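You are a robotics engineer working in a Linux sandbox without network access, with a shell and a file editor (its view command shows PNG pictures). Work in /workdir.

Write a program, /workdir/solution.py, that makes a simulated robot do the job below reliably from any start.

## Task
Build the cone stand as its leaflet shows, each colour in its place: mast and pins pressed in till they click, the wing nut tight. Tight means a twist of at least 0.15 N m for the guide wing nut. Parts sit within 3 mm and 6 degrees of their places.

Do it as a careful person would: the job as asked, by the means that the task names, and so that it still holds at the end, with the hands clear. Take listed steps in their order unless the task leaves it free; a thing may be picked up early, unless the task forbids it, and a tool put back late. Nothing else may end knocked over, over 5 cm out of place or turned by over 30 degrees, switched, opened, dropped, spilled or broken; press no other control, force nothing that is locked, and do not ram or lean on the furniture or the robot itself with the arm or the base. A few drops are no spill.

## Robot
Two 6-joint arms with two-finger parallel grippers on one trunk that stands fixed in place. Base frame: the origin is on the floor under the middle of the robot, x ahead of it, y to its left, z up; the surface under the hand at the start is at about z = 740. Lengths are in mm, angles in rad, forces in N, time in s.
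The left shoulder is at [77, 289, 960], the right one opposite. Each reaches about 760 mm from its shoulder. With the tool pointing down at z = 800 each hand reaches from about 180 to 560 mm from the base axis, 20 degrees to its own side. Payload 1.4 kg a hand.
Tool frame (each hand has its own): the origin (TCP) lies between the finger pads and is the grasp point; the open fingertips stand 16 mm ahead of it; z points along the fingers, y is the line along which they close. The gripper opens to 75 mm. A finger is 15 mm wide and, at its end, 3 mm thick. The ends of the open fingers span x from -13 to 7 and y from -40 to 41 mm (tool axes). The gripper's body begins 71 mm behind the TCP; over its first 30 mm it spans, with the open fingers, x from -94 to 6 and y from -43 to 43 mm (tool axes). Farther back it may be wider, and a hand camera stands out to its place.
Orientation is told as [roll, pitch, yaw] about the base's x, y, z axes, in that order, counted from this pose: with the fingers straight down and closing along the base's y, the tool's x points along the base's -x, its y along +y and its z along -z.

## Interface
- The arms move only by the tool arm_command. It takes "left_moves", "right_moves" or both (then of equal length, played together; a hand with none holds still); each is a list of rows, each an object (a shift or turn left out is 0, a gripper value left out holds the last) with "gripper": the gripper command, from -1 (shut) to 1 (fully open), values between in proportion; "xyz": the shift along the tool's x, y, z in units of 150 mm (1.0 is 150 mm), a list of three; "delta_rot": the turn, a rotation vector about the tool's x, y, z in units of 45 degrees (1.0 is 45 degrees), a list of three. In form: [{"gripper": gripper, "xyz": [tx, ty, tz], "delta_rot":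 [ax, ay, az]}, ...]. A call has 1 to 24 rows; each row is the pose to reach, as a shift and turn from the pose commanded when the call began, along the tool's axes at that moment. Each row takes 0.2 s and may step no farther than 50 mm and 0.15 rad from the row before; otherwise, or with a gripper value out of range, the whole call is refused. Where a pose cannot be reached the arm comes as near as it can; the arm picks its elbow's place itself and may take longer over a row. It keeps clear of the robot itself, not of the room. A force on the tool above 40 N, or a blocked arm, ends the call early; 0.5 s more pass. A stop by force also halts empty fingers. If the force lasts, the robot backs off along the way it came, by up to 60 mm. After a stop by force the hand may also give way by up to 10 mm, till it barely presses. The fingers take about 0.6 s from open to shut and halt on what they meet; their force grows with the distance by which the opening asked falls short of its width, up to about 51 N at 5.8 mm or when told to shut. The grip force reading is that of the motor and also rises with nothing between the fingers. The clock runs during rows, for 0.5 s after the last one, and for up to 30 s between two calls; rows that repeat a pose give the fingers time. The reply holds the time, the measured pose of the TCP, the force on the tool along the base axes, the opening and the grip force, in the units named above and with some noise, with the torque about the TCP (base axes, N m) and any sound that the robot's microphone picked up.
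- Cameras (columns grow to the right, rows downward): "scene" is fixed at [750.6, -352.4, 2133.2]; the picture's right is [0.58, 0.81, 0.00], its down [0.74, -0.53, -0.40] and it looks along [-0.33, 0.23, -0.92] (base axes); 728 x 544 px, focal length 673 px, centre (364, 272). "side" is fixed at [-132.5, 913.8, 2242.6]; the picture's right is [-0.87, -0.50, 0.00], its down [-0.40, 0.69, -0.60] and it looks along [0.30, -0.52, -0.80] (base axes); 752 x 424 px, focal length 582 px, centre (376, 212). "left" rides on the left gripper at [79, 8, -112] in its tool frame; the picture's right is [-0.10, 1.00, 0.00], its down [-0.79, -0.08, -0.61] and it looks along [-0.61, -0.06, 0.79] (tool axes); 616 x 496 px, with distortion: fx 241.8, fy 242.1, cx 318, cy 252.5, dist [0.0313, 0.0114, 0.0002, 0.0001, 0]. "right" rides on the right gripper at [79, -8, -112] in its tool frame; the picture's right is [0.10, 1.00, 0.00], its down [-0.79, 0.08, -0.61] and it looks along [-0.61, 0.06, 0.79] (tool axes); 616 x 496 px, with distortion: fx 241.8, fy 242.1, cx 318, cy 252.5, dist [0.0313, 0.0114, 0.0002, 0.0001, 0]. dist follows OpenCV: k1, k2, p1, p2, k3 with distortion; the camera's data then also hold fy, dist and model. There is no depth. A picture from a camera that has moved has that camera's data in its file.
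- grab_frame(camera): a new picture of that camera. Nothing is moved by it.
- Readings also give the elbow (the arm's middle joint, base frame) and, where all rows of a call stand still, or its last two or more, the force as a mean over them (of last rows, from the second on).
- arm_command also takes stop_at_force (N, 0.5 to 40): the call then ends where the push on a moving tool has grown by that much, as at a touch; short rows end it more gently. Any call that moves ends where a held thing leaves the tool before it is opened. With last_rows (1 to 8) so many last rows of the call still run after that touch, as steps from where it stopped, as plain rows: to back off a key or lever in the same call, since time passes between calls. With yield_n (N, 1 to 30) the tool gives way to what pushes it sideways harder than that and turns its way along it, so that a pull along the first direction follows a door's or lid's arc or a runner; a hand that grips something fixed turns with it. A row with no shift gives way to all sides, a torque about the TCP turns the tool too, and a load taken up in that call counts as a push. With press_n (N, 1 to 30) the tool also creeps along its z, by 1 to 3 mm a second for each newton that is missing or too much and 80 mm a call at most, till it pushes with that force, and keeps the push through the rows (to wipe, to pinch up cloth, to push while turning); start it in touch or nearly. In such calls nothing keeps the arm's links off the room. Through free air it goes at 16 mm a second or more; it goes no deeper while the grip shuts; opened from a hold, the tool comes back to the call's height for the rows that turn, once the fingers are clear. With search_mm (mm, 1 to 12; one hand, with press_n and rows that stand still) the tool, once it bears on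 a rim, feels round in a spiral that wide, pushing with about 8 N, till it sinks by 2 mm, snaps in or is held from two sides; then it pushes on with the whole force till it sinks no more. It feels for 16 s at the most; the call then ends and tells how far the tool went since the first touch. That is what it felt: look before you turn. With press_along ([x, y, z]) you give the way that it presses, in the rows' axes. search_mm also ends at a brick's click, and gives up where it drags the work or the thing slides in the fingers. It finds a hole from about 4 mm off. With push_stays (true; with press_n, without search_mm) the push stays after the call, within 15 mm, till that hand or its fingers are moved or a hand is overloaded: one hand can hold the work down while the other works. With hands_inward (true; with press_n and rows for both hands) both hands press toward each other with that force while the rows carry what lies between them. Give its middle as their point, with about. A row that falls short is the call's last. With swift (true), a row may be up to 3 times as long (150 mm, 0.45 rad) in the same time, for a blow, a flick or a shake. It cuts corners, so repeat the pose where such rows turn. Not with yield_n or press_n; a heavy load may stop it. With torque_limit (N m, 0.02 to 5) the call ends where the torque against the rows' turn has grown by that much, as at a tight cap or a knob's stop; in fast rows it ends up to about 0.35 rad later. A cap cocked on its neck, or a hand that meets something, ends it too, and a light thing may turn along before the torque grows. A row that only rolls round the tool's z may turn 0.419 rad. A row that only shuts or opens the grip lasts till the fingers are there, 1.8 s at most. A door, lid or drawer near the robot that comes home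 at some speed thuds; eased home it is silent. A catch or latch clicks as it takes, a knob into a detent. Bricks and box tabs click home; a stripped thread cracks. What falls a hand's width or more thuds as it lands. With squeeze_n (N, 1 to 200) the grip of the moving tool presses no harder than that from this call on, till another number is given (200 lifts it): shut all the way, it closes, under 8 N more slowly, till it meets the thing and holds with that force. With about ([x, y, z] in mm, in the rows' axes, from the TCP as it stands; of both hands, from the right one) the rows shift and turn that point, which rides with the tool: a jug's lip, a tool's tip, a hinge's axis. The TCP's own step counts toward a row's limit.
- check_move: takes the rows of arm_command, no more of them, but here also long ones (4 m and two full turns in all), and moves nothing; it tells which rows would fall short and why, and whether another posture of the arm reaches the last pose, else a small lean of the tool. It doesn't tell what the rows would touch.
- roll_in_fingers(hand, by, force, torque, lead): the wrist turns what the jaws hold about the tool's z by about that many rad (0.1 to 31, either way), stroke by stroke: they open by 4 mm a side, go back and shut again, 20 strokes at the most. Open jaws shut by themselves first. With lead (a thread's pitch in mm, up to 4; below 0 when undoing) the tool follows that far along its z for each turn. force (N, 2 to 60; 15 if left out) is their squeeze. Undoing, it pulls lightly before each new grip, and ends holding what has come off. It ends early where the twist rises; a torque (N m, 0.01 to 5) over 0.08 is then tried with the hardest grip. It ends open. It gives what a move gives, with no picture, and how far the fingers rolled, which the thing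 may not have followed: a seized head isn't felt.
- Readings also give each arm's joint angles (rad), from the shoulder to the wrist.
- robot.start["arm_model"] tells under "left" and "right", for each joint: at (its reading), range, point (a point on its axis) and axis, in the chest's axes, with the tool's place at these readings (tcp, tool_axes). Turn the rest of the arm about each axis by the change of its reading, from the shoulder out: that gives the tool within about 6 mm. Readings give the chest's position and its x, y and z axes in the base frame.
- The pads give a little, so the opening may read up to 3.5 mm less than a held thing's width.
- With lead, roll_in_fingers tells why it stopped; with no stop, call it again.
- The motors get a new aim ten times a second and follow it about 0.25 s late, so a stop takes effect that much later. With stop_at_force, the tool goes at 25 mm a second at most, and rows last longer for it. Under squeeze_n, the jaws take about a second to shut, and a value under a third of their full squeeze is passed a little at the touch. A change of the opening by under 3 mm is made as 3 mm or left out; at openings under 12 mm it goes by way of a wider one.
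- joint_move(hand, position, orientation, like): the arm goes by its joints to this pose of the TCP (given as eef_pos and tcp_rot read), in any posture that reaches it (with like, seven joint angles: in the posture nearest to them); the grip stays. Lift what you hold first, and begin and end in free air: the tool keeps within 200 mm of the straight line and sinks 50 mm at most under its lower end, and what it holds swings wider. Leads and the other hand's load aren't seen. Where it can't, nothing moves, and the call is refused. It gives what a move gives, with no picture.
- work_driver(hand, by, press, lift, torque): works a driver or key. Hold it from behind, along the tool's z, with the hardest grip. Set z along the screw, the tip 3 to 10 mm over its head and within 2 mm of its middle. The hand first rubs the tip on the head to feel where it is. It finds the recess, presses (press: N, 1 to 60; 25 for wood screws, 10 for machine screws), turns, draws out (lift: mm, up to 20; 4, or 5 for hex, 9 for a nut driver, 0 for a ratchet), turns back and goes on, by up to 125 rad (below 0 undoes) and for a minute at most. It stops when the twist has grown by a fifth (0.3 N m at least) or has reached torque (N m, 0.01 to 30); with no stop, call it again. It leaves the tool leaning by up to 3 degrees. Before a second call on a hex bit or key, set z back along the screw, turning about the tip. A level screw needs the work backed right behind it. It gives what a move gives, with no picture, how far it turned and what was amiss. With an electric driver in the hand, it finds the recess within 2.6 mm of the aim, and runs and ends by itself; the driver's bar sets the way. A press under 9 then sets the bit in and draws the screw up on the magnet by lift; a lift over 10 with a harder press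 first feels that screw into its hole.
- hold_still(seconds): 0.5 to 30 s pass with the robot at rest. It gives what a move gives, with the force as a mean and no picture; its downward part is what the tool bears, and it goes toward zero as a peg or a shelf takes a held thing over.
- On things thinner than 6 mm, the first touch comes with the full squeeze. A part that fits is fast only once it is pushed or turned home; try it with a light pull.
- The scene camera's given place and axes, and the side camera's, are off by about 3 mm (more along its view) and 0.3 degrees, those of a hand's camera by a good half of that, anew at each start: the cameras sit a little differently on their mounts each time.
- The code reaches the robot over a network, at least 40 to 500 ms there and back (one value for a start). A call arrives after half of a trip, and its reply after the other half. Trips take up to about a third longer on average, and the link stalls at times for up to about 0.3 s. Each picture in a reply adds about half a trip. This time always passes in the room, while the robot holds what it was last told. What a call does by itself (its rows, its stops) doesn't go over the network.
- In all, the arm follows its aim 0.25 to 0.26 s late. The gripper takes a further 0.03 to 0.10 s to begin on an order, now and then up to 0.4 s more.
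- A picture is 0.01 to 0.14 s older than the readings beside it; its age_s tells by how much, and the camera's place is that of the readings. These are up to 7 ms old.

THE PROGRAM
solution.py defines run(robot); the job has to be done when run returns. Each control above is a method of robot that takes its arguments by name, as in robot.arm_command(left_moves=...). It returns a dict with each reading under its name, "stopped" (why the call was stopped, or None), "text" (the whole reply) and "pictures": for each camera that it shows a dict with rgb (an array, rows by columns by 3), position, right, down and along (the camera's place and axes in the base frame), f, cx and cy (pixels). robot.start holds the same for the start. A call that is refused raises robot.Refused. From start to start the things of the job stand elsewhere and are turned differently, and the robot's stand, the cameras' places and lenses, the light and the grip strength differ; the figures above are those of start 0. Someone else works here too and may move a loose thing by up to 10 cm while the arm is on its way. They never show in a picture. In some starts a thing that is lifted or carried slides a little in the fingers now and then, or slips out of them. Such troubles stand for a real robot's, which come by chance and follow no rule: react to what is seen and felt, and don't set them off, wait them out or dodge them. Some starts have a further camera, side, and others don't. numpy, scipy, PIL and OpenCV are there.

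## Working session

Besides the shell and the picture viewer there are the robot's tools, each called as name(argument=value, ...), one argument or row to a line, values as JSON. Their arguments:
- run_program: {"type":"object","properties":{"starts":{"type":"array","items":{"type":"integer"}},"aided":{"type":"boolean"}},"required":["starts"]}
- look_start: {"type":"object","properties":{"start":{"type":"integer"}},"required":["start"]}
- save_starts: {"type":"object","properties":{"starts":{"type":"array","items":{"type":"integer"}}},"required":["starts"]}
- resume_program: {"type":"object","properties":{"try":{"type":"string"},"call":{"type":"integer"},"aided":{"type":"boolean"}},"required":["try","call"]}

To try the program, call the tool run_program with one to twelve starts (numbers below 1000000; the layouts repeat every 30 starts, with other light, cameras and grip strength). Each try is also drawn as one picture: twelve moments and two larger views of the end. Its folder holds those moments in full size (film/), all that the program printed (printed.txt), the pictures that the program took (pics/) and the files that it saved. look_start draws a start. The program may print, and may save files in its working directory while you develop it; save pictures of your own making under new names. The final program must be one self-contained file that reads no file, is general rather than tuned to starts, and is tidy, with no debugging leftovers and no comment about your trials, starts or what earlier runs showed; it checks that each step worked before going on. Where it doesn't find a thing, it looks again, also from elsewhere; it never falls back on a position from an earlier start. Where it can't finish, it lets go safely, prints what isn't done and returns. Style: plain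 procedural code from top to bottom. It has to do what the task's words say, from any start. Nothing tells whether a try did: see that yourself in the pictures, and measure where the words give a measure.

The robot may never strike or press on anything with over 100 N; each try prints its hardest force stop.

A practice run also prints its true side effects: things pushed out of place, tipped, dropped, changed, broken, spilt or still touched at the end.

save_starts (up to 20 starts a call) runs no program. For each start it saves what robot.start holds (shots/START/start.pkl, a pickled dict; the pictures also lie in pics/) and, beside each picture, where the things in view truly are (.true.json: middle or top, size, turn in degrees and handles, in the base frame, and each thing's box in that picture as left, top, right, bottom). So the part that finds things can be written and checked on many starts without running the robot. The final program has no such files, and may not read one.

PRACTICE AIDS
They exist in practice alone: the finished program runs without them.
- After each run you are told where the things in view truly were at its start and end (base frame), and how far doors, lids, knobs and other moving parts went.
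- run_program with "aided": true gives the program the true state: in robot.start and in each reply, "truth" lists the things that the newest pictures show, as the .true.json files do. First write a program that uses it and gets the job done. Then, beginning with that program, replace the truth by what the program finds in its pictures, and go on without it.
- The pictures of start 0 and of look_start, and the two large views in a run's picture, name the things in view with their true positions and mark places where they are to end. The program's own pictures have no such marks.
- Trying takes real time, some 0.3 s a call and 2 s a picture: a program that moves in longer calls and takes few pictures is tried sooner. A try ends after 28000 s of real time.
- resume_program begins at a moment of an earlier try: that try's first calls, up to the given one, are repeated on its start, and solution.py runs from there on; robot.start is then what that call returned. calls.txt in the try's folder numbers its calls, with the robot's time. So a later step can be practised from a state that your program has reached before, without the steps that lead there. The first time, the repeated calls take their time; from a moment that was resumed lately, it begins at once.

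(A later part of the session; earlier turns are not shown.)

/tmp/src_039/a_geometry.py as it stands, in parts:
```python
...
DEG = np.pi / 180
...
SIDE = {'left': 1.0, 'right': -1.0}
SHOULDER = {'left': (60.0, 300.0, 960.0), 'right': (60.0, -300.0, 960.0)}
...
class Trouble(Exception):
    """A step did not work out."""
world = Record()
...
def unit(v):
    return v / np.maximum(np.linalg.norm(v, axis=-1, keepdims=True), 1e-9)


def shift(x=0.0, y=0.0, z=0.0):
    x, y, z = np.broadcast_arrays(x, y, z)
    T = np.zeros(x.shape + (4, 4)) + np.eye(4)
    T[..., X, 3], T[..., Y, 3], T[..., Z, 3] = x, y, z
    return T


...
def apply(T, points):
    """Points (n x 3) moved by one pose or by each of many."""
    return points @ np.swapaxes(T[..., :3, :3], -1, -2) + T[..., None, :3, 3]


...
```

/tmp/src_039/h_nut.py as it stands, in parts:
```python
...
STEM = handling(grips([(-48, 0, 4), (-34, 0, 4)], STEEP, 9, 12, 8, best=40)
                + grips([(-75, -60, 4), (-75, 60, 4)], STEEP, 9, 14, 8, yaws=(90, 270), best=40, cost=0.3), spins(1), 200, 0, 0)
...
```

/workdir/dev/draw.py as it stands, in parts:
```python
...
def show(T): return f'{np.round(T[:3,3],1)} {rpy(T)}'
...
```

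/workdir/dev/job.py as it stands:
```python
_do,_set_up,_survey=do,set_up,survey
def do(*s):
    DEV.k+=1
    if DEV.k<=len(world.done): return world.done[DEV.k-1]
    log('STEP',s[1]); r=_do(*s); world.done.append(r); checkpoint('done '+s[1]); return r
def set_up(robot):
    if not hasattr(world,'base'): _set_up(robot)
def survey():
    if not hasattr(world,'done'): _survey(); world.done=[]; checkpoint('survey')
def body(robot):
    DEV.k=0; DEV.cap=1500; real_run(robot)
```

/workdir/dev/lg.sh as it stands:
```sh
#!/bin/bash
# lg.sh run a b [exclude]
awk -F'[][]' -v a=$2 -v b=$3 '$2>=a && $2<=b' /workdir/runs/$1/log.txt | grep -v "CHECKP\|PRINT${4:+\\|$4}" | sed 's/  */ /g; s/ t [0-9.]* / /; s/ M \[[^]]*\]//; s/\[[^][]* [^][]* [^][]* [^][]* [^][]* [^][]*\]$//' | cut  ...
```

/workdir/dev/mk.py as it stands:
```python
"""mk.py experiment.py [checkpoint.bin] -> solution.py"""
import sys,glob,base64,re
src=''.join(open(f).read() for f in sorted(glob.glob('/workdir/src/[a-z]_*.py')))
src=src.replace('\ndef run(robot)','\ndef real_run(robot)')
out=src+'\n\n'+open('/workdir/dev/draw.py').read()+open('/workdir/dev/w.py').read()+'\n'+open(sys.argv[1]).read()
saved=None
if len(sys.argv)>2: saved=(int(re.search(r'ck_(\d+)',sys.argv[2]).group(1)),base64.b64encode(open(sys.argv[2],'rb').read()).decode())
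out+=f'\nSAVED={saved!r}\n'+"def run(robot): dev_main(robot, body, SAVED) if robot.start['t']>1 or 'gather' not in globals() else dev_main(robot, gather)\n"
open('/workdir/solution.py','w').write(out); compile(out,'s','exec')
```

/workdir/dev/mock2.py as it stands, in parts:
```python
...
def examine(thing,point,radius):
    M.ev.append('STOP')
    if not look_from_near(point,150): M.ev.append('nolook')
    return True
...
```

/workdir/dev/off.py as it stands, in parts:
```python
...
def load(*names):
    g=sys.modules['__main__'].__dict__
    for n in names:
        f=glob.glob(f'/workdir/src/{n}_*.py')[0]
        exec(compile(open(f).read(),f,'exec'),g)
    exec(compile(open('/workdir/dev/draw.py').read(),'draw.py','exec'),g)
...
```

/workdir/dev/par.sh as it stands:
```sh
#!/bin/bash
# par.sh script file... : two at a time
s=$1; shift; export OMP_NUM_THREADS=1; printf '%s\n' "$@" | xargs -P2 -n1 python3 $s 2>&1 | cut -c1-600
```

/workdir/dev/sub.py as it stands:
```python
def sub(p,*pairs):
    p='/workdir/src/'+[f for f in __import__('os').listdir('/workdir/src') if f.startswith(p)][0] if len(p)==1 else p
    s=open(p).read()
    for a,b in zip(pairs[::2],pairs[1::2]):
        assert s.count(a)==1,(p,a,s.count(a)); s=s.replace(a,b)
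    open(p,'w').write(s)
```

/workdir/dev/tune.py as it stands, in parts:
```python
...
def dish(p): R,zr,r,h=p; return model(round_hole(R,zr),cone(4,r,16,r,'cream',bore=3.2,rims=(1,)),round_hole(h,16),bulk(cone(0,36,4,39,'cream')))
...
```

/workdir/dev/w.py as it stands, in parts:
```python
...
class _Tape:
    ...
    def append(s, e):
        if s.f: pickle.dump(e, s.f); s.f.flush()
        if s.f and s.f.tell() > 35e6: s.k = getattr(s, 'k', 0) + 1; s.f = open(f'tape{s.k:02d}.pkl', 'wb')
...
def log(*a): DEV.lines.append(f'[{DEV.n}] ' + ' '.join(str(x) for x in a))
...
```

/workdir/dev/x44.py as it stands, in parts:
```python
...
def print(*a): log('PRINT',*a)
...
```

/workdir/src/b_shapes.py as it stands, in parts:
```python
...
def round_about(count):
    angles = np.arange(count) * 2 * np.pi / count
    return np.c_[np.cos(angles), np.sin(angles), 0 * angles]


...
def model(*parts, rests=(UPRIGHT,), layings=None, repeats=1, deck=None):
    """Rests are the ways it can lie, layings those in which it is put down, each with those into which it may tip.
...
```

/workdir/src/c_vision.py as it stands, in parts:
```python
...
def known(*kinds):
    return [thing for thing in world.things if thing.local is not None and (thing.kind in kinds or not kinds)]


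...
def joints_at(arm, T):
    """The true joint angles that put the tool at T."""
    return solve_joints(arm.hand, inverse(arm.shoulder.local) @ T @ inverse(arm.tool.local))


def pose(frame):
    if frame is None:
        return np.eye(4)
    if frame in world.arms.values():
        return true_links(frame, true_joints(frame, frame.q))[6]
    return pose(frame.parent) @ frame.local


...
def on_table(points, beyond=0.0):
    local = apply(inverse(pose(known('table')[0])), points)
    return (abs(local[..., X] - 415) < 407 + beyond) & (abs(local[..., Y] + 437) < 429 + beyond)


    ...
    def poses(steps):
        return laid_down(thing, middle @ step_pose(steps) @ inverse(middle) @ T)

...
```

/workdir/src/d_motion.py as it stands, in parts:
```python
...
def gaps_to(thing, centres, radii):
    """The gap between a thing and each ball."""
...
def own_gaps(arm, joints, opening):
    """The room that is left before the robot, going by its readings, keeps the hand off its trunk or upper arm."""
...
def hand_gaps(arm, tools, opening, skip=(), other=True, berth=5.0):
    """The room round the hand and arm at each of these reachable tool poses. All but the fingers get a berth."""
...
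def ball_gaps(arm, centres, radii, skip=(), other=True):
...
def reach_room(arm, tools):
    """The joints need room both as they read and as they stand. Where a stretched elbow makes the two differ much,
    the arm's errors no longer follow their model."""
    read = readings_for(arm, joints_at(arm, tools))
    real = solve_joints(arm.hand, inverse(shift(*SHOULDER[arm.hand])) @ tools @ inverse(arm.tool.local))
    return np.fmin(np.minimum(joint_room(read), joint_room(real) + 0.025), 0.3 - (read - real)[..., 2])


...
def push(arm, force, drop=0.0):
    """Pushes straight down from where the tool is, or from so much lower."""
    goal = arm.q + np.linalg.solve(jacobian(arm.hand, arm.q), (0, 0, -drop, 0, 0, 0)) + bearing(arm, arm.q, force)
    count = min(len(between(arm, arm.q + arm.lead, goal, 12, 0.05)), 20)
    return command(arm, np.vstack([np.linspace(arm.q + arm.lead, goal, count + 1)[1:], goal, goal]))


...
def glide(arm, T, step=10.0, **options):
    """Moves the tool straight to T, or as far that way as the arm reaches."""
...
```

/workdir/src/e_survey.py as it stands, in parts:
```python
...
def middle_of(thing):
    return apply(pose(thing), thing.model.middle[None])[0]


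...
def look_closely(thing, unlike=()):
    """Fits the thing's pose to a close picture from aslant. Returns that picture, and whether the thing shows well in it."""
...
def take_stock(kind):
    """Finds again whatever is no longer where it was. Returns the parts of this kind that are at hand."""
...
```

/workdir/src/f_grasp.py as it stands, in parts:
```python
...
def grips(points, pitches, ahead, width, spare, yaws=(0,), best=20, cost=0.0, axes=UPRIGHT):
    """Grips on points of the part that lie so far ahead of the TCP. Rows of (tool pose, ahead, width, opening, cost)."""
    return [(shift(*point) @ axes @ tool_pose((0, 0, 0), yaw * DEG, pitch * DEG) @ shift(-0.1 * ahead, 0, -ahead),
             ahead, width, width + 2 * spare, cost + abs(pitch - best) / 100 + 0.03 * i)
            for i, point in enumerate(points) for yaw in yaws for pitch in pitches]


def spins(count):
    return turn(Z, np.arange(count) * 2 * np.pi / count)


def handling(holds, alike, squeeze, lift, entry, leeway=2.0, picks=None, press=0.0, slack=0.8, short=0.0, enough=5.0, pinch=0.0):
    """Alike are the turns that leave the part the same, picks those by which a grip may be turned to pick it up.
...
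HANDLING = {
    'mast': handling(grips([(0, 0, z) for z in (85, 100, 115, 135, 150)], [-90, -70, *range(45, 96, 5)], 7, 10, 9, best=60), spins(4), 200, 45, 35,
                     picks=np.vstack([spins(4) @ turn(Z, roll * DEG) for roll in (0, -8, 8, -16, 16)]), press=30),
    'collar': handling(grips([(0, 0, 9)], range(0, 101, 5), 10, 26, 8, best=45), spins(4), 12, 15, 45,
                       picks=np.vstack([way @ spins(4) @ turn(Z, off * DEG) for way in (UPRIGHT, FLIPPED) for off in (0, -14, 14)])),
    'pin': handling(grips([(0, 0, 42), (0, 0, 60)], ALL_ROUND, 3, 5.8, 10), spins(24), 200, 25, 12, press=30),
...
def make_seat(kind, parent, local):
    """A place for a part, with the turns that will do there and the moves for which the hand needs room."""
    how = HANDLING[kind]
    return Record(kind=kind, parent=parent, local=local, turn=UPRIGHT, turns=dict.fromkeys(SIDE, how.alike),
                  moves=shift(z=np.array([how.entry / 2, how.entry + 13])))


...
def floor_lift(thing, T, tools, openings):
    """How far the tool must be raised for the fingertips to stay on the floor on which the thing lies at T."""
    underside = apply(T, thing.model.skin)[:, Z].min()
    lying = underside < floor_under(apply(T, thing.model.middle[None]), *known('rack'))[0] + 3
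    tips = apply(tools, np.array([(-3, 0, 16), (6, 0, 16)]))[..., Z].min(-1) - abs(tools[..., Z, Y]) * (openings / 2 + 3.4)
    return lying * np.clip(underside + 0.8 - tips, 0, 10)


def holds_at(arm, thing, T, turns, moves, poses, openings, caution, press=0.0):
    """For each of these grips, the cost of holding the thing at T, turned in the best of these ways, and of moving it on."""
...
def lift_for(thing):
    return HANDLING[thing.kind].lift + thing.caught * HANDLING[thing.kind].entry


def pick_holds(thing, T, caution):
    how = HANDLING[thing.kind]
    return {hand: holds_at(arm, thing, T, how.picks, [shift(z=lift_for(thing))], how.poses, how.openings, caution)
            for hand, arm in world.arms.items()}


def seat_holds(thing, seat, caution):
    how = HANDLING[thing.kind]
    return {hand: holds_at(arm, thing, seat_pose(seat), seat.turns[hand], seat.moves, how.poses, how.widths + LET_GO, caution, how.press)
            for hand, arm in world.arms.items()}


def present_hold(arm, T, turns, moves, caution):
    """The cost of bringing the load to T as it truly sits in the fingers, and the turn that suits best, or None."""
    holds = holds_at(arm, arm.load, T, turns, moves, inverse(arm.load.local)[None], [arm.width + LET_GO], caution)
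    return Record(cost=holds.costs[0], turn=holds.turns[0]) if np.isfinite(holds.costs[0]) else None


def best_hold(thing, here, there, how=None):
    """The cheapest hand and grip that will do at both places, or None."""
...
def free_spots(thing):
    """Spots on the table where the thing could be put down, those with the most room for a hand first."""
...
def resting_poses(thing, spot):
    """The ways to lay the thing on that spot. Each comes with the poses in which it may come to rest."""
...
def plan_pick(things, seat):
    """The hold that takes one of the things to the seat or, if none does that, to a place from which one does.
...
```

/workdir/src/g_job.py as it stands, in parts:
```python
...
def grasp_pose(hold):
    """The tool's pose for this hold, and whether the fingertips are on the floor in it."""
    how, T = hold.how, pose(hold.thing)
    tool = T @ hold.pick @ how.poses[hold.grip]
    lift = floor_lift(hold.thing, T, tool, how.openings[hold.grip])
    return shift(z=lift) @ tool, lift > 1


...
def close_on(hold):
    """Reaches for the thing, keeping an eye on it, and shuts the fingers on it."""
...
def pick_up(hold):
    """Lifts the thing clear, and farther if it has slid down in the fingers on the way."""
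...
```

```bash
cd /workdir; grep "PLAN mast\|STOP" runs/039_start117/log.txt | head -5; cat > /tmp/t1.py <<'EOF'
import sys; sys.path.insert(0,'/workdir/dev'); import rp
ck0('/workdir/runs/039_start117/ck_0020.bin'); world.variety=0; world.shyness=0
for x in world.things: x.last_seen=None; x.perch=None; x.misses=0; x.caught=False
mast,=known('mast'); print(show(pose(mast)), middle_of(mast))
seat=make_seat('mast',world.base,shift(75,0,11))
np.set_printoptions(precision=1,suppress=True,linewidth=200)
for c in (1,.5,0):
    here=pick_holds(mast,pose(mast),c); there=seat_holds(mast,seat,c)
    for h in SIDE:
        print(c,h,'here',np.flatnonzero(np.isfinite(here[h].costs)),'there',np.flatnonzero(np.isfinite(there[h].costs)))
EOF
OMP_NUM_THREADS=1 python3 /tmp/t1.py
```

```text
[39] PLAN mast left 53 2.3 [ 207.3 -106.7  764. ] [-164.    -0.2  101.3]
[355] STOP [395. 120. 740.] [0. 0. 0.]
[810] STOP [ 372.  -415.4  755.1] [90.  0. 60.]
[ 221.2 -190.8  756.9] [  90.     0.  -168.8] [198.15 -74.96 757.02]
1 left here [0] there [ 5  6  7  8  9 18 19 20 21 22 23 31 32 33 34 35 36 37 44 45 46 47 48 49 50 56 57 58 59 60 61 62 63 64]
1 right here [] there [ 5  6  7  8 18 19 20 21 22 31 32 33 34 35 40 44 45 46 47 48 49 53 56 57 58 59 60 61 62]
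0.5 left here [ 0 13] there [ 5  6  7  8  9 18 19 20 21 22 23 31 32 33 34 35 36 37 43 44 45 46 47 48 49 50 55 56 57 58 59 60 61 62 63 64]
0.5 right here [] there [ 5  6  7  8  9 18 19 20 21 22 31 32 33 34 35 36 40 43 44 45 46 47 48 49 53 55 56 57 58 59 60 61 62]
0 left here [ 0  1 13] there [ 5  6  7  8  9 10 18 19 20 21 22 23 24 31 32 33 34 35 36 37 43 44 45 46 47 48 49 50 51 54 55 56 57 58 59 60 61 62 63 64]
0 right here [] there [ 5  6  7  8  9 18 19 20 21 22 23 27 31 32 33 34 35 36 40 43 44 45 46 47 48 49 53 54 55 56 57 58 59 60 61 62]
```

```bash
cd /workdir; cat >> /tmp/t1.py <<'EOF'
arm=world.arms['left']; how=HANDLING['mast']
for spot in free_spots(mast):
    ps=list(resting_poses(mast,spot)); r=[]
    for T,*_ in ps:
        h=pick_holds(mast,T,0.5)
        a=holds_at(arm,mast,T,how.alike,[shift(z=25)],how.poses[:1],[18],0.5).costs[0]
        b=best_hold(mast,h,there)
        r.append('%d:%.1f/%.1f/%s'%(show_yaw if 0 else np.arctan2(T[1,2],T[0,2])/DEG,h['left'].costs[0],a,b and '%.1f'%b.cost))
    print(spot,r)
EOF
OMP_NUM_THREADS=1 python3 /tmp/t1.py | tail -12; sed -n '/^def assume/,/^def put_seen/p;/^def attach/,/^def assume/p' src/c_vision.py
```

```text
[ 605. -150.  746.] []
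[ 560. -210.  746.] []
[590. -75. 746.] []
[ 590. -465.  746.] ['29:inf/inf/None', '-149:inf/inf/3.6']
[ 605. -270.  746.] []
[305.  75. 746.] []
[515.  45. 746.] []
[335. 180. 746.] []
[ 395. -375.  754.] []
[500. 180. 746.] []
[545. 120. 746.] ['-90:1.5/inf/2.4', '90:1.2/inf/2.8']
[410. 150. 746.] []
def attach(thing, parent, alike=np.eye(4)):
    """From now on the thing moves with that parent. Its own axes may be turned by a turn that leaves it alike."""
    local = inverse(pose(parent)) @ pose(thing) @ alike
    tie(thing, carry_over(alike) @ sway(thing) - carry_over(local) @ sway(parent))
    thing.local, thing.parent = local, parent


def assume(thing, other, local, sigmas, about=np.eye(4)):
def assume(thing, other, local, sigmas, about=np.eye(4)):
    """Takes in that the thing sits at local in the other frame, as far as these doubts go in the axes at about."""
    now = inverse(pose(other)) @ pose(thing)
    rows = carry_over(about) @ (sway(thing) - carry_over(now) @ sway(other))
    gain = world.cov @ rows.T @ np.linalg.inv(rows @ world.cov @ rows.T + np.diag(np.square(sigmas)))
    correct(gain @ pose_step(inverse(now @ about) @ local @ about))
    world.cov -= gain @ rows @ world.cov
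    world.cov = (world.cov + world.cov.T) / 2


def put_seen(thing, T, sigmas, camera):
```

```bash
cd /workdir; W=200 dev/lg.sh 039_start117 38 56 "fit" | head -40; cat > /tmp/t2.py <<'EOF'
import sys; sys.path.insert(0,'/workdir/dev'); import rp
ck0('/workdir/runs/039_start117/ck_0020.bin'); world.variety=0; world.shyness=0
for x in world.things: x.last_seen=None; x.perch=None; x.misses=0; x.caught=False
mast,=known('mast'); T=pose(mast); how=HANDLING['mast']
np.set_printoptions(precision=2,suppress=True,linewidth=200)
for hand in SIDE:
  arm=world.arms[hand]
  for g in range(len(how.poses)):
    for k,p in enumerate(how.picks):
        tool=T@p@how.poses[g]
        way=np.stack([tool@shift(z=-b) for b in (0,20,40)]+[shift(z=45)@tool])
        room=reach_room(arm,way)
        if not room.min()>0 or abs(tool[2,1])>0.55: continue
        j=joints_at(arm,way); o=own_gaps(arm,j,28); hg=hand_gaps(arm,way,28,(mast,),False,4)
        if hg.min()>-12: print(hand,g,k,'room %.2f'%room.min(),o,hg)
EOF
OMP_NUM_THREADS=1 python3 /tmp/t2.py
```

```text
[38] r 14 [285.8, -177.3, 800.3] F [0.6, -2.0, 1.4] w 75.0 0.1
[39] ENDS 0.41@0 0.25@0
[39] PLAN mast left 53 2.3 [ 207.3 -106.7 764. ] [-164. -0.2 101.3]
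[40] r 14 [321.4, -390.9, 1150.7] F [0.3, 2.0, -3.7] w 75.0 0.1
[41] l 13 [409.6, 88.7, 1010.2] F [-5.8, 3.4, -3.6] w 28.2 0.0
[42] l 13 [217.3, -113.1, 806.9] F [0.3, -0.5, 1.3] w 28.2 0.0
[43] moved [ 0.4 -0.1 -0. ] [0. 0. 0.] 
[44] l 4 [208.2, -112.6, 781.9] F [0.9, -0.4, 0.5] w 28.2 0.0
[45] moved [ 0.3 -0.1 0. ] [ 0. -0. 0.] 
[46] l 3 [205.1, -115.0, 771.9] F [1.4, -0.4, 1.2] w 28.2 0.0
[46] off [1.56 0.83 2.39]
[47] l 2 [204.0, -115.0, 768.4] F [-0.6, 1.6, 1.6] w 28.2 0.0
[47] off [ 0.42 0.79 -1.07]
[47] off [0.7 0.8 0.9] [ 0.1 0.3 -0.1]
[48] l 1 {'squeeze_n': 200} [203.6, -115.5, 768.7] F [0.9, -0.5, 1.5] w 9.3 51.2
[49] l 10 [204.7, -113.5, 810.2] F [-0.8, -0.3, -3.8] w 9.3 50.9
[50] in hand [-0.7 0.1 -1. ] [-0.1 -0.3 0.2] 
[51] l 15 [398.5, -184.4, 936.6] F [2.7, -6.1, -0.5] w 9.3 51.0
[52] l 15 [465.4, -98.9, 963.6] F [-0.2, -0.2, 0.8] w 9.3 50.7
[53] in hand [-0.9 -0. -1.2] [-0.1 -0.2 0.4] 
[53] rel [ 0.11 0.67 48.71] 
[53] off [0.7 0.68 5.71]
[54] l 3 [463.6, -99.0, 956.8] F [1.0, 0.7, 0.9] w 9.3 51.3
[54] off [ 0.22 0.57 -1.12]
[55] in hand [-1.1 -0. -1.4] [-0.1 -0.1 0.4] 
[55] rel [-0.85 0.59 42.04] 
[55] off [-0.27 0.58 3.04]
[56] l 2 [461.9, -99.8, 953.9] F [0.8, -0.3, 1.2] w 9.3 50.6
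[56] off [0.14 0.83 0.19]
left 0 9 room 0.24 [-2.53  0.31  6.32  2.17] [-6.53 -3.69  2.32 -1.83]
left 0 17 room 0.24 [ 9.54 15.08 20.61 11.05] [ 3.88 11.08 15.8   7.05]
left 1 9 room 0.26 [-7.79 -6.35  1.32 -1.44] [-11.79 -10.35  -2.68  -5.44]
left 1 17 room 0.26 [ 3.92  7.92 11.91  7.2 ] [-0.08  3.92  7.91  3.2 ]
left 13 9 room 0.25 [-5.28 -2.44  5.   -0.57] [-9.28 -6.44  1.   -4.57]
left 13 17 room 0.24 [ 6.8  12.35 17.88  8.33] [ 2.8   8.35 13.88  4.33]
left 14 17 room 0.26 [1.2  5.2  9.19 4.49] [-2.8   1.2   5.19  0.49]
left 26 17 room 0.25 [ 4.07  9.62 15.16  5.61] [-5.27  5.62 11.16  1.61]
left 27 17 room 0.27 [-1.53  2.48  6.48  1.78] [-6.18 -1.52  2.48 -2.22]
left 39 17 room 0.26 [ 0.42  5.98 11.53  1.98] [-3.58  1.98  7.53 -2.02]
left 40 17 room 0.27 [-5.15 -1.13  2.88 -1.83] [-9.15 -5.13 -1.12 -5.83]
left 52 17 room 0.26 [-2.31  3.25  8.8  -0.75] [-6.31 -0.75  4.8  -4.75]
left 53 17 room 0.27 [-7.86 -3.84  0.66 -4.53] [-11.86  -7.84  -3.34  -8.53]
right 0 17 room 0.00 [13.47 18.52 24.17 13.21] [ 3.88 12.69 15.8   9.21]
right 11 19 room 0.32 [-6.22 -0.62  4.94 -4.7 ] [-10.22  -4.62   0.94  -8.7 ]
right 12 19 room 0.32 [-2.44  3.52 10.38 -1.13] [-6.44 -0.48  6.38 -5.13]
right 25 19 room 0.32 [-5.72  0.24  7.07 -0.86] [-9.72 -3.76  3.07 -4.86]
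```

```bash
cd /workdir; cat > /tmp/e3.py <<'EOF'
import sys; sys.path.insert(0,'/workdir/dev')
from sub import sub
sub('f',
'''            beside = ball_gaps(None, skin[None], 0.0, (thing, *known('table', 'board')), other=False)[0]
            above = ball_gaps(None, skin[None] + (0, 0, 13), 0.0, (thing,), other=False)[0]
            if beside > 12 and above > 9 and on_table(skin).all():
''','''            if ball_gaps(None, skin[None] + (0, 0, 14), 0.0, (thing,), other=False)[0] > 11 and on_table(skin).all():
''',
'''    """Spots on the table where the thing could be put down, those with the most room for a hand first."""''',
'''    """Spots where the thing could be put down, those with the most room for a hand first. The mast can lie on the bare base."""''',
'''    chosen = []
    for spot in spots[np.argsort(-handy)]:''','''    chosen = list(apply(pose(world.base), np.array([(-10, 0, 26)]))) if thing.kind == 'mast' else []
    for spot in spots[np.argsort(-handy)]:''',
'''def pick_holds(thing, T, caution):
    how = HANDLING[thing.kind]
    return {hand: holds_at(arm, thing, T, how.picks, [shift(z=lift_for(thing))], how.poses, how.openings, caution)
''','''def pick_holds(thing, T, caution, laying=False):
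    how = HANDLING[thing.kind]
    turns = how.alike if laying else how.picks
    return {hand: holds_at(arm, thing, T, turns, [shift(z=lift_for(thing))], how.poses, how.openings, caution)
''',
'''    stops, plans = [], []
''','''    stops, plans, how = [], [], HANDLING[thing.kind]
''',
'''            first, lasts = first_leg(poses[0], holds[0]), [best_hold(thing, here, there) for here in holds]
''','''            lays = holds[0] if how.picks is how.alike else pick_holds(thing, poses[0], caution, laying=True)
            first, lasts = first_leg(poses[0], lays), [best_hold(thing, here, there) for here in holds]
''',
'''holds=holds[0], first=first''','''holds=holds[0], lays=lays, first=first''',
'''best_hold(thing, stop.holds, onward.holds)''','''best_hold(thing, stop.holds, onward.lays)''')
sub('g',
'''def hold_for_laying(arm, T):
    return present_hold(arm, T, HANDLING[arm.load.kind].alike, [shift(z=25)], 0.5)''',
'''def hold_for_laying(arm, T, caution=0.5):
    return present_hold(arm, T, HANDLING[arm.load.kind].alike, [shift(z=25)], min(caution, 0.5))''',
'''lambda T, _: hold_for_laying(arm, T), seat''','''lambda T, _: hold_for_laying(arm, T, caution), seat''',
'''        examine(thing, thing.last_seen, 30)
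''','''        if thing.kind not in ('mast', 'guide') or not look_closely(thing)[1]:
            examine(thing, thing.last_seen, 30)
''')
EOF
python3 /tmp/e3.py; python3 dev/mk.py dev/job.py; V=1 dev/par.sh dev/mock2.py /workdir/runs/039_start117/ck_0020.bin; grep -H "CHECKPOINT.*survey" runs/*/log.txt | sed 's/runs\///; s/\/log.txt:/ /' | awk '{print $1,$2}' | tr '\n' ';'; ls dev
```

```text
039_start117 cpu 29 robot 989 mas:l0/3.6 mas:r7/1.9 col:r8/1.2 pin:r19/0.6 pin:r59/0.7 pin:r19/0.6 dis:r11/1.0 dis:r13/1.1 dis:r15/1.6 pad:r11/1.3 pad:r11/1.5 hol:r19/0.8 hol:r21/1.0 hol:r14/1.5 gol:l19/0.7 blu:l21/0.9 whi:r22/0.8 gui:r89/2.5 was:r11/1.2 strokes19
016_start0 [21];029_start1 [19];029_start10 [19];029_start14 [19];029_start2 [18];029_start22 [18];029_start25 [19];029_start3 [18];029_start5 [18];029_start6 [18];029_start7 [19];029_start8 [19];029_start9 [20];031_start10 [19];031_start6 [18];031_start9 [19];032_start32 [18];032_start33 [19];032_start36 [19];032_start37 [19];032_start39 [19];032_start52 [18];033_start0 [20];033_start2 [19];033_start22 [18];033_start25 [19];033_start3 [18];033_start6 [18];033_start7 [19];033_start9 [19];034_start2 [18];034_start22 [18];034_start25 [19];034_start3 [18];034_start6 [19];034_start7 [19];035_start0 [19];035_start2 [18];035_start22 [19];035_start3 [18];035_start6 [18];035_start7 [19];036_start62 [18];036_start63 [18];036_start67 [19];036_start69 [19];036_start82 [18];039_start101 [17];039_start102 [19];039_start103 [18];039_start105 [22];039_start106 [18];039_start109 [19];039_start111 [18];039_start114 [19];039_start117 [20];039_start119 [18];039_start94 [20];039_start99 [19];043_start17 [18];043_start18 [18];043_start20 [18];044_start11 [17];044_start23 [19];044_start26 [18];044_start28 [18];044_start3 [19];044_start9 [19];all30.sh
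ba.py
c1.py
c10.pkl
c10.py
c11.py
c12.py
c13.py
c14.py
c15.py
c2.py
c3.pkl
c3.py
c4.py
c5.py
c6.py
c7.py
c8.py
c9.py
cam.py
cam0.pkl
cam15.pkl
cam3.pkl
crop.py
draw.py
e1.py
e2.py
e3.py
fr.py
fr2.py
fr3.py
job.py
k0.py
k1.py
kin.py
lg.sh
lib0.py
lib1.py
lib2.py
m1.png
m2.png
m3.png
mk.py
mock.py
mock2.py
models0.py
mont.py
nutset.py
o0.txt
o15.txt
o3.txt
off.py
p1.py
par.sh
plan.py
plot.py
rp.py
rs.py
s1.py
s10.py
s2.py
s3.py
s4.py
s5.py
s6.py
s7.py
s8.py
s9.py
sheet.py
slides.py
src_bak_2115
sub.py
t.py
t1.py
t2.py
tab.py
tab2.py
tape.py
tr.sh
tru.py
truth.py
tune.py
tune2.py
v13.pkl
v21.pkl
vis.py
w.py
x0.py
x1.py
x10.py
x11.py
x12.py
x13.py
x14.py
x15.py
x16.py
x17.py
x2.py
x3.py
x4.py
x40.py
x41.py
x42.py
x44.py
x5.py
x6.py
x7.py
x8.py
x9.py
```

```bash
cd /workdir; for r in 035_start0:19 029_start1:19 036_start62:18 044_start3:19 029_start5:18 035_start6:18 036_start67:19 029_start8:19 031_start10:19 044_start11:17 029_start14:19 043_start17:18 043_start18:18 043_start20:18 036_start82:18 044_start23:19 034_start25:19 044_start26:18 044_start28:18; do f=/workdir/runs/${r%:*}/ck_00${r#*:}.bin; [ -f $f ] && echo $f; done > /tmp/cks2.txt; wc -l /tmp/cks2.txt; cp /tmp/cks.txt dev/cks.txt; cp /tmp/cks2.txt dev/cks2.txt; (dev/par.sh dev/mock2.py $(cat /tmp/cks2.txt) > /tmp/mock2.out 2>&1 &) ; python3 - <<'EOF'
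import json,glob,numpy as np
for s in range(30):
    f=glob.glob(f'/workdir/shots/{s}/**/*scene*.true.json',recursive=True)[0]
    d=json.load(open(f)); d=d['things'] if isinstance(d,dict) and 'things' in d else d
    if s==0: print(str(d)[:600])
    r=[]
    for t in (d if isinstance(d,list) else d.values()):
        p=t.get('middle') or t.get('top')
        n=t.get('name') or t.get('thing')
        if p and any(k in n for k in ('dish','holder','collar','cone ')) : r.append((round(float(np.hypot(p[0]-77,abs(p[1])-289))),n,[round(x) for x in p[:2]]))
    print(s,sorted(r,reverse=True)[:2])
EOF
```

```text
19 /tmp/cks2.txt
[{'name': 'stand base', 'centre': [431.0, -78.0, 762.0], 'size': [290.0, 140.0, 45.0], 'yaw': -87.0, 'tilt': 0, 'foot_top_z': [740.0, 785.0], 'box': [307, 288, 436, 398]}, {'name': 'cone dish', 'centre': [235.0, 117.0, 748.0], 'size': [86.0, 86.0, 16.0], 'yaw': 106.0, 'tilt': 0, 'foot_top_z': [740.0, 756.0], 'box': [381, 222, 416, 255]}, {'name': 'felt pad', 'centre': [313.0, -329.0, 760.0], 'size': [56.0, 53.0, 6.0], 'yaw': 175.0, 'tilt': 0, 'foot_top_z': [757.0, 763.0], 'box': [238, 361, 265, 388]}, {'name': 'cone holder', 'centre': [568.0, -363.0, 765.0], 'size': [44.0, 44.0, 50.0], 'yaw': 
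0 []
1 []
2 []
3 []
4 []
5 []
6 []
7 []
8 []
9 []
10 []
11 []
12 []
13 []
14 []
15 []
16 []
17 []
18 []
19 []
20 []
21 []
22 []
23 []
24 []
25 []
26 []
27 []
28 []
29 []
```

```bash
cd /workdir; python3 - <<'EOF'
import json,glob,numpy as np
for s in range(30):
    f=glob.glob(f'/workdir/shots/{s}/**/*scene*.true.json',recursive=True)[0]
    d=json.load(open(f))
    r=[]
    for t in d:
        p=t.get('centre'); n=t['name']
        if p and any(k in n for k in ('dish','holder','collar','thread')) : r.append((round(float(np.hypot(p[0]-77,abs(p[1])-289))),n[-6:],[round(x) for x in p[:2]]))
    print(s,sorted(r,reverse=True)[:2],[t['centre'][:2] for t in d if t['name']=='stand base'])
EOF
cat > /tmp/t3.py <<'EOF'
import sys; sys.path.insert(0,'/workdir/dev'); import rp
for p in open('/workdir/dev/cks.txt').read().split():
    ck0(p); print(p.split('/')[-2],int(p.split('/')[-2][9:])%30,middle_of(world.base).round())
EOF
OMP_NUM_THREADS=1 python3 /tmp/t3.py
```

```text
039_start101 11 [427.  82. 763.]
039_start102 12 [ 577. -103.  763.]
039_start103 13 [529. -48. 763.]
039_start105 15 [ 433. -112.  763.]
039_start106 16 [482.  63. 763.]
039_start109 19 [487. -66. 763.]
039_start111 21 [534. 121. 762.]
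039_start114 24 [ 494. -106.  763.]
039_start117 27 [ 434. -103.  763.]
039_start119 29 [ 526. -123.  763.]
039_start94 4 [ 577. -135.  763.]
039_start99 9 [495.  23. 762.]Traceback (most recent call last):
  File "<stdin>", line 7, in <module>
AttributeError: 'str' object has no attribute 'get'
```

```bash
cd /workdir; python3 - <<'EOF'
import json,glob,numpy as np
for s in range(30):
    f=glob.glob(f'/workdir/shots/{s}/**/*scene*.true.json',recursive=True)[0]
    d=json.load(open(f)); d=d['things'] if isinstance(d,dict) else d
    r=[]
    for t in d:
        p=t.get('centre'); n=t['name']
        if p and any(k in n for k in ('dish','holder','collar','thread')) : r.append((round(float(np.hypot(p[0]-77,abs(p[1])-289))),n[-6:],[round(x) for x in p[:2]]))
    print(s,sorted(r,reverse=True)[:2],[t['centre'][:2] for t in d if t['name']=='stand base'])
EOF
```

```text
0 [(497, 'holder', [568, -363]), (425, 'e dish', [471, 130])] [[431.0, -78.0]]
1 [(475, 'holder', [484, -534]), (462, 'e dish', [513, 135])] [[480.0, -98.0]]
2 [(631, 'holder', [692, -429]), (474, 'e dish', [549, 246])] [[528.0, -34.0]]
3 [(567, 'collar', [629, -419]), (403, 'e dish', [449, 134])] [[429.0, -93.0]]
4 [(588, 'e dish', [630, 90]), (512, 'holder', [505, -570])] [[579.0, -135.0]]
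5 [(602, 'holder', [660, -440]), (510, 'e dish', [569, 155])] [[536.0, -110.0]]
6 [(664, 'holder', [735, -201]), (541, 'e dish', [617, 328])] [[573.0, 83.0]]
7 [(471, 'e dish', [539, 197]), (426, 'holder', [464, -467])] [[487.0, -45.0]]
8 [(646, 'e dish', [722, 317]), (553, 'holder', [630, -303])] [[531.0, 75.0]]
9 [(562, 'holder', [639, -295]), (448, 'holder', [505, -421])] [[489.0, 21.0]]
10 [(613, 'holder', [678, -409]), (499, 'e dish', [555, 145])] [[531.0, -119.0]]
11 [(519, 'holder', [593, -233]), (502, 'holder', [561, -156])] [[426.0, 81.0]]
12 [(650, 'holder', [715, -412]), (560, 'e dish', [611, 120])] [[582.0, -109.0]]
13 [(655, 'holder', [730, -344]), (513, 'e dish', [577, 174])] [[532.0, -41.0]]
14 [(582, 'holder', [653, -375]), (487, 'e dish', [530, 110])] [[493.0, -103.0]]
15 [(582, 'holder', [654, -367]), (460, 'e dish', [500, 109])] [[434.0, -108.0]]
16 [(630, 'holder', [706, -329]), (497, 'holder', [566, -376])] [[485.0, 62.0]]
17 [(607, 'holder', [683, -320]), (562, 'holder', [624, -416])] [[537.0, -17.0]]
18 [(521, 'holder', [595, -342]), (511, 'holder', [587, -253])] [[430.0, 58.0]]
19 [(634, 'holder', [708, -352]), (579, 'holder', [656, -278])] [[488.0, -63.0]]
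20 [(618, 'holder', [694, -327]), (491, 'e dish', [564, 225])] [[537.0, -45.0]]
21 [(621, 'holder', [681, -146]), (510, 'e dish', [585, 330])] [[537.0, 124.0]]
22 [(669, 'holder', [734, -416]), (540, 'e dish', [608, 192])] [[588.0, -38.0]]
23 [(620, 'e dish', [697, 300]), (616, 'holder', [693, -270])] [[537.0, 5.0]]
24 [(605, 'holder', [651, -479]), (531, 'collar', [599, -384])] [[494.0, -105.0]]
25 [(543, 'holder', [619, -326]), (398, 'e dish', [471, 230])] [[431.0, 20.0]]
26 [(496, 'e dish', [568, 218]), (471, 'holder', [513, -466])] [[530.0, -58.0]]
27 [(430, 'e dish', [471, 118]), (419, 'holder', [428, -517])] [[439.0, -96.0]]
28 [(649, 'holder', [722, -363]), (622, 'e dish', [695, 358])] [[534.0, 1.0]]
29 [(683, 'e dish', [758, 233]), (620, 'holder', [687, -399])] [[534.0, -116.0]]
```

```bash
cd /workdir; grep -n -A3 "'dish'\|'holder'" src/b_shapes.py | cut -c1-200 | head -30; sed -n '/^def tool_pose/,/^def /p' src/a_geometry.py; cat /tmp/mock2.out
```

```text
198:    'dish': model(round_hole(43, 9), cone(4, 8.7, 16, 8.7, 'cream', bore=3.2, rims=(1,)), round_hole(3.2, 16),
199-                  piece(paint=cone(0, 36, 4, 36, 'cream', bore=9).paint), bulk(cone(0, 36, 4, 39, 'cream')),
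200-                  *[bulk(moved(turn(Z, a), box((37, 42), (-17, 17), (4, 9), 'cream'))) for a in np.arange(8) * np.pi / 4],
201-                  rests=(UPRIGHT, turn(X, 170 * DEG)), repeats=0),
--
203:    'holder': model(cone(0, 22.5, 45.5, 17.5, 'green', bore=3.4, rims=(-1,)), cone(45.5, 17.5, 50, 14.1, 'green', bore=3.4, rims=(1,)),
204-                    round_hole(3.4, 50), round_hole(3.4, 0, -1),
205-                    rests=(UPRIGHT, turn(X, 97 * DEG), UPSIDE_DOWN), layings=[[UPRIGHT], [turn(X, 97 * DEG)]], repeats=0),
206-    'gold': spool('gold'), 'blue': spool('blue'), 'white': spool('white'),
def tool_pose(place, yaw=0.0, pitch=0.0):
    """Fingers down, pitched forward and then turned about the vertical."""
    return shift(*place) @ turn(Z, yaw) @ turn(Y, np.pi - pitch)


def links(hand, q, shoulder=np.eye(4)):
```

```bash
cd /workdir; cat > /tmp/e4.py <<'EOF'
import sys; sys.path.insert(0,'/workdir/dev')
from sub import sub
sub('f',
'''REACH_IN = 40.0''','''DISH_FLOOR = handling(grips([(-24, 0, 9)], range(30, 56, 5), 16, 0, 0, best=45), spins(24), 200, 0, 0)
REACH_IN = 40.0''',
'''def free_spots(thing):''','''def hold_in_place(thing, how):
    """The best hold on a thing that is not to be lifted."""
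    for caution in (1, 0.5, 0):
        holds = {hand: holds_at(arm, thing, pose(thing), how.picks, [shift(z=5)], how.poses, how.openings, caution)
                 for hand, arm in world.arms.items()}
        hold = best_hold(thing, holds, holds, how)
        if hold:
            return hold
    raise Trouble(f'no hand gets to the {thing.kind}')


def free_spots(thing):''')
sub('h','''    for caution in (1, 0.5, 0):
        holds = {hand: holds_at(arm, guide, pose(guide), STEM.picks, [shift(z=5)], STEM.poses, STEM.openings, caution)
                 for hand, arm in world.arms.items()}
        hold = best_hold(guide, holds, holds, STEM)
        if hold:
            break
    else:
        raise Trouble('no hand gets to the guide')
''','''    hold = hold_in_place(guide, STEM)
''')
sub('g',
'''def take(seat):''','''def draw_closer(dish):
    """Drags a dish toward the robot, with the shut fingers pressed lightly on its floor."""
    hold, steps = hold_in_place(dish, DISH_FLOOR), 40 * round_about(16)
    gaps = ball_gaps(None, apply(pose(dish), dish.model.skin) + steps[:, None], 0.0, (dish, *known('table')), other=False)
    step = steps[np.argmax(4 * np.minimum(gaps, 10) + steps @ unit(SHOULDER[hold.arm.hand] - middle_of(dish)))]
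    log('DRAG', step, gaps, show(grasp_pose(hold)[0]))
    close_on(hold)
    push(hold.arm, 4, 3)
    glide(hold.arm, shift(*step) @ pose(hold.arm.tool), 4, touching=True, force=4)
    push(hold.arm, 0)
    dish.local, dish.misses = shift(*step) @ dish.local, 2
    glide(hold.arm, shift(z=25) @ pose(hold.arm.tool))


def fetch(seat):
    parts = take_stock(seat.kind)
    try:
        hold = plan_pick(parts, seat)
    except Trouble:
        if seat.kind == 'dish' and not parts[0].caught:
            draw_closer(parts[0])
        raise
    log('PLAN', seat.kind, hold.arm.hand, hold.grip, '%.1f' % hold.cost, show(grasp_pose(hold)[0]))
    pick_up(hold)


def take(seat):''',
'''            hold = plan_pick(take_stock(seat.kind), seat)
            log('PLAN', seat.kind, hold.arm.hand, hold.grip, '%.1f' % hold.cost, show(grasp_pose(hold)[0]))
            pick_up(hold)
''','''            fetch(seat)
''')
EOF
sleep 200; cat /tmp/mock2.out; pgrep -f mock2 | wc -l
```

```text
029_start1 cpu 23 robot 913 mas:r32/1.6 [collar: no way to take the collar to its place] [FAIL the collar is not in its place] strokes19
035_start0 cpu 25 robot 1016 mas:l23/2.0 gui:l22/2.4 gap-2 strokes19
036_start62 cpu 26 robot 1014 mas:l24/1.4 STOP strokes19
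044_start3 cpu 31 robot 1072 mas:r1/3.7 gap-2 gap-3 mas:l56/1.9 gui:r87/2.2 gap-2 strokes19
029_start5 cpu 18 robot 948 mas:l8/1.9 strokes19
035_start6 cpu 14 robot 953 mas:l56/2.2 strokes19
036_start67 cpu 18 robot 951 mas:l9/1.3 strokes19
029_start8 cpu 25 robot 1014 mas:l6/1.3 STOP strokes19
031_start10 cpu 19 robot 943 mas:l24/1.7 strokes19
044_start11 cpu 21 robot 970 mas:r63/2.6 col:l10/2.3 gap-2 gap-3 gap-5 gui:l49/2.5 gap-3 strokes19
029_start14 cpu 23 robot 1036 mas:l9/1.6 gap-2 strokes19
043_start17 cpu 17 robot 966 mas:l63/1.3 strokes19
043_start20 cpu 19 robot 955 mas:l9/1.4 strokes19
043_start18 cpu 27 robot 995 mas:l9/1.3 gui:l87/2.2 gap-2 strokes19
036_start82 cpu 22 robot 972 mas:r50/1.4 STOP strokes13
044_start23 cpu 20 robot 973 mas:l63/1.3 strokes17
044_start26 cpu 22 robot 963 mas:l9/1.5 col:r8/2.2 strokes19
034_start25 cpu 43 robot 1117 mas:l50/2.3 col:r0/1.9 STOP dis:l3/1.8 gui:l8/2.1 gap-2 strokes19
044_start28 cpu 19 robot 974 mas:l6/2.0 strokes19
0
```

```bash
cd /workdir; python3 /tmp/e4.py; python3 dev/mk.py dev/job.py; cat > /tmp/t4.py <<'EOF'
import sys; sys.path.insert(0,'/workdir/dev'); import rp, json, glob
ck0('/workdir/runs/029_start1/ck_0019.bin'); world.variety=0; world.shyness=0
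for x in world.things: x.last_seen=None; x.perch=None; x.misses=0; x.caught=False
c,=known('collar'); T=pose(c); print(show(T))
for o in known():
    if o is not c and gaps_to(o,middle_of(c)[None],0)[0]<50: print(o.kind,middle_of(o).round(),gaps_to(o,middle_of(c)[None],0))
d=json.load(open(glob.glob('/workdir/shots/1/**/*scene*.true.json',recursive=True)[0])); d=d['things'] if isinstance(d,dict) else d
print([ (t['name'],t['centre'],t.get('yaw'),t.get('tilt')) for t in d if 'centre' in t and np.hypot(*(np.array(t['centre'][:2])-T[:2,3]))<90 or 'collar' in t['name']])
for cau in (1,.5,0):
    here=pick_holds(c,T,cau)
    print(cau,{h:np.flatnonzero(np.isfinite(here[h].costs)) for h in SIDE})
EOF
OMP_NUM_THREADS=1 python3 /tmp/t4.py
```

```text
[ 228.1 -430.6  742. ] [-11.1   0.2  78.9]
table [ 614. -325.  725.] [8.91]
board [ 394. -388.  752.] [16.92]
[('mast collar', [230.0, -426.0, 751.0], 80.0, 19), ('brass washer', [285.0, -385.0, 758.0], -180.0, 0)]
1 {'left': array([], dtype=int64), 'right': array([], dtype=int64)}
0.5 {'left': array([], dtype=int64), 'right': array([], dtype=int64)}
0 {'left': array([], dtype=int64), 'right': array([], dtype=int64)}
```

```bash
cd /workdir; cat >> /tmp/t4.py <<'EOF'
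how=HANDLING['collar']; arm=world.arms['right']
np.set_printoptions(precision=2,suppress=True,linewidth=200)
for g in range(len(how.poses)):
    for k,p in enumerate(how.picks):
        tool=T@p@how.poses[g]; tool=shift(z=floor_lift(c,T,tool,42))@tool
        way=np.stack([tool@shift(z=-b) for b in (0,20,40)]+[shift(z=15)@tool])
        room=reach_room(arm,way)
        if not room.min()>-0.05 or abs(tool[2,1])>0.55: continue
        j=joints_at(arm,way); o=own_gaps(arm,j,42); hg=hand_gaps(arm,way,42,(),False,4)
        world.shyness=-50; h2=hand_gaps(arm,way,42,(),False,4); world.shyness=0
        if hg.min()>-14: print(g,k,'room %.2f'%room.min(),o,hg,h2, show(tool))
EOF
OMP_NUM_THREADS=1 python3 /tmp/t4.py | tail -n +8; sed -n '/^FINGER_BALLS/,/^def arm_balls/p' src/a_geometry.py src/b_shapes.py; grep -n "'trunk'" src/b_shapes.py; cat dev/x41.py
```

```text
0 0 room 0.17 [-3.04 -6.47 -9.98 -2.76] [ -7.04 -10.47 -13.98  -6.76] [ 0.53  1.17 -2.59  4.93] [ 224.8 -428.9  760.7] [-168.9   -0.2 -101.1]
0 4 room 0.24 [ 0.87 -2.57 -6.09  1.14] [ -3.13  -6.57 -10.09  -2.86] [0.6  5.02 1.26 3.81] [ 225.  -429.   760.8] [-169.2    2.4 -114.9]
0 11 room 0.31 [-9.85 10.03 23.75  5.33] [-13.85   6.03  19.75   1.33] [-11.74   7.88  27.51   3.26] [ 225.6 -429.8  760.9] [-177.    10.7 -176.8]
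2 2 room 0.28 [-5.73 -8.5  -8.97 -5.51] [ -9.73 -12.5  -12.97  -9.51] [ 0.8  -2.16 -2.88  0.88] [ 224.7 -429.1  761.5] [168.7  10.   76.9]
9 2 room 0.16 [-9.9  -8.67 -6.53 -8.37] [-13.9  -12.67 -10.53 -12.37] [-2.5   2.66  3.8   2.58] [ 226.2 -423.7  760.2] [164.4  44.2  67.9]
10 2 room 0.04 [-8.25 -7.79 -6.96 -7.31] [-12.25 -11.79 -10.96 -11.31] [-2.03  1.26  5.24  3.71] [ 226.5 -423.1  759.6] [163.   49.   65.9]
FINGER_BALLS = finger_balls()
HAND_BALLS = np.vstack([row_of_balls((-82, y, -75), (-6, y, -75), 14, 5) for y in (-30, -10, 10, 30)]
                       + [row_of_balls((-44, 0, -105), (-44, 0, -185), 34, 4), [(-84, 0, -98, 22)],
                          row_of_balls((-5, -4, -122), (62, -7, -122), 8, 7), row_of_balls((82, -18, -122), (82, 2, -122), 17, 3)])
COLUMN = np.array([(-9.0, 0, -90), (-9, 0, -45), (20, 0, 0)])
LINK_BALLS = {1: row_of_balls((0, 0, 60), (0, 0, 264), 44, 5),
              2: np.vstack([[(-30, 0, 10, 52)], row_of_balls((-60, 0, 50), (-60, 0, 200), 44, 4), [(-60, 0, 245, 52)]]),
              3: np.array([(-35, 0, 35, 42), (-55, 0, 74, 38), (-82, 0, 74, 38)], float)}


def hand_balls(hand, opening):
    """The fingers, then the rest of the hand, in the tool's frame."""
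    one = FINGER_BALLS + (0, opening / 2, 0, 0)
    return np.vstack([one, one * (1, -1, 1, 1), HAND_BALLS * (1, -SIDE[hand], 1, 1)])


def arm_balls(frames):
217:    'trunk': model(bulk(box((-80, 160), (-427, 427), (795, 856), 'black')), bulk(box((-90, -5), (-42, 42), (850, 1900), 'black'))),
def body(robot):
    set_up(robot); DEV.cap=3000; out=[]; R=world.random
    for hand in ('right','left'):
        arm=world.arms[hand]; S=shift(*SHOULDER[hand]); count=0
        while count<(400 if hand=='right' else 100):
            y=R.uniform(-470,-130)
            goal=tool_pose((R.uniform(170,270),-SIDE[hand]*y,R.uniform(750,870)),R.uniform(-3.14,3.14),R.uniform(-30,50)*DEG)@turn(X,R.normal()*0.1)
            tools=shift(x=np.arange(69,-1,-3.))@goal
            q=solve_joints(hand,inverse(S)@tools)
            if joint_room(q).min()<0.03: continue
            balls=hand_balls(hand,47); c=apply(tools,balls[:,:3]); fr=links(hand,q,S)
            tg=gaps_to(*known('trunk'),c,balls[:,3]).min(1)
            own=np.concatenate([apply(fr[0],COLUMN),apply(fr[1],LINK_BALLS[1][:,:3])],1)
            og=(np.linalg.norm(c[:,:,None]-own[:,None],axis=3).min(2)-balls[:,3]).min(1)-62
            if tg[0]<25 or og[0]<20 or og[-1]>-5 or tg[np.argmax(og<-5)]<12: continue
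            count+=1
            try: rep=robot.check_move(**{hand+'_moves':rows_for(arm,q)})
            except robot.Refused as e: rep={'text':'REFUSED '+str(e)}
            out.append((hand,q,rep['text'] if isinstance(rep,dict) else rep))
    pickle.dump(out,open('guard.pkl','wb')); print(out[0][2]); print(out[1][2])
```

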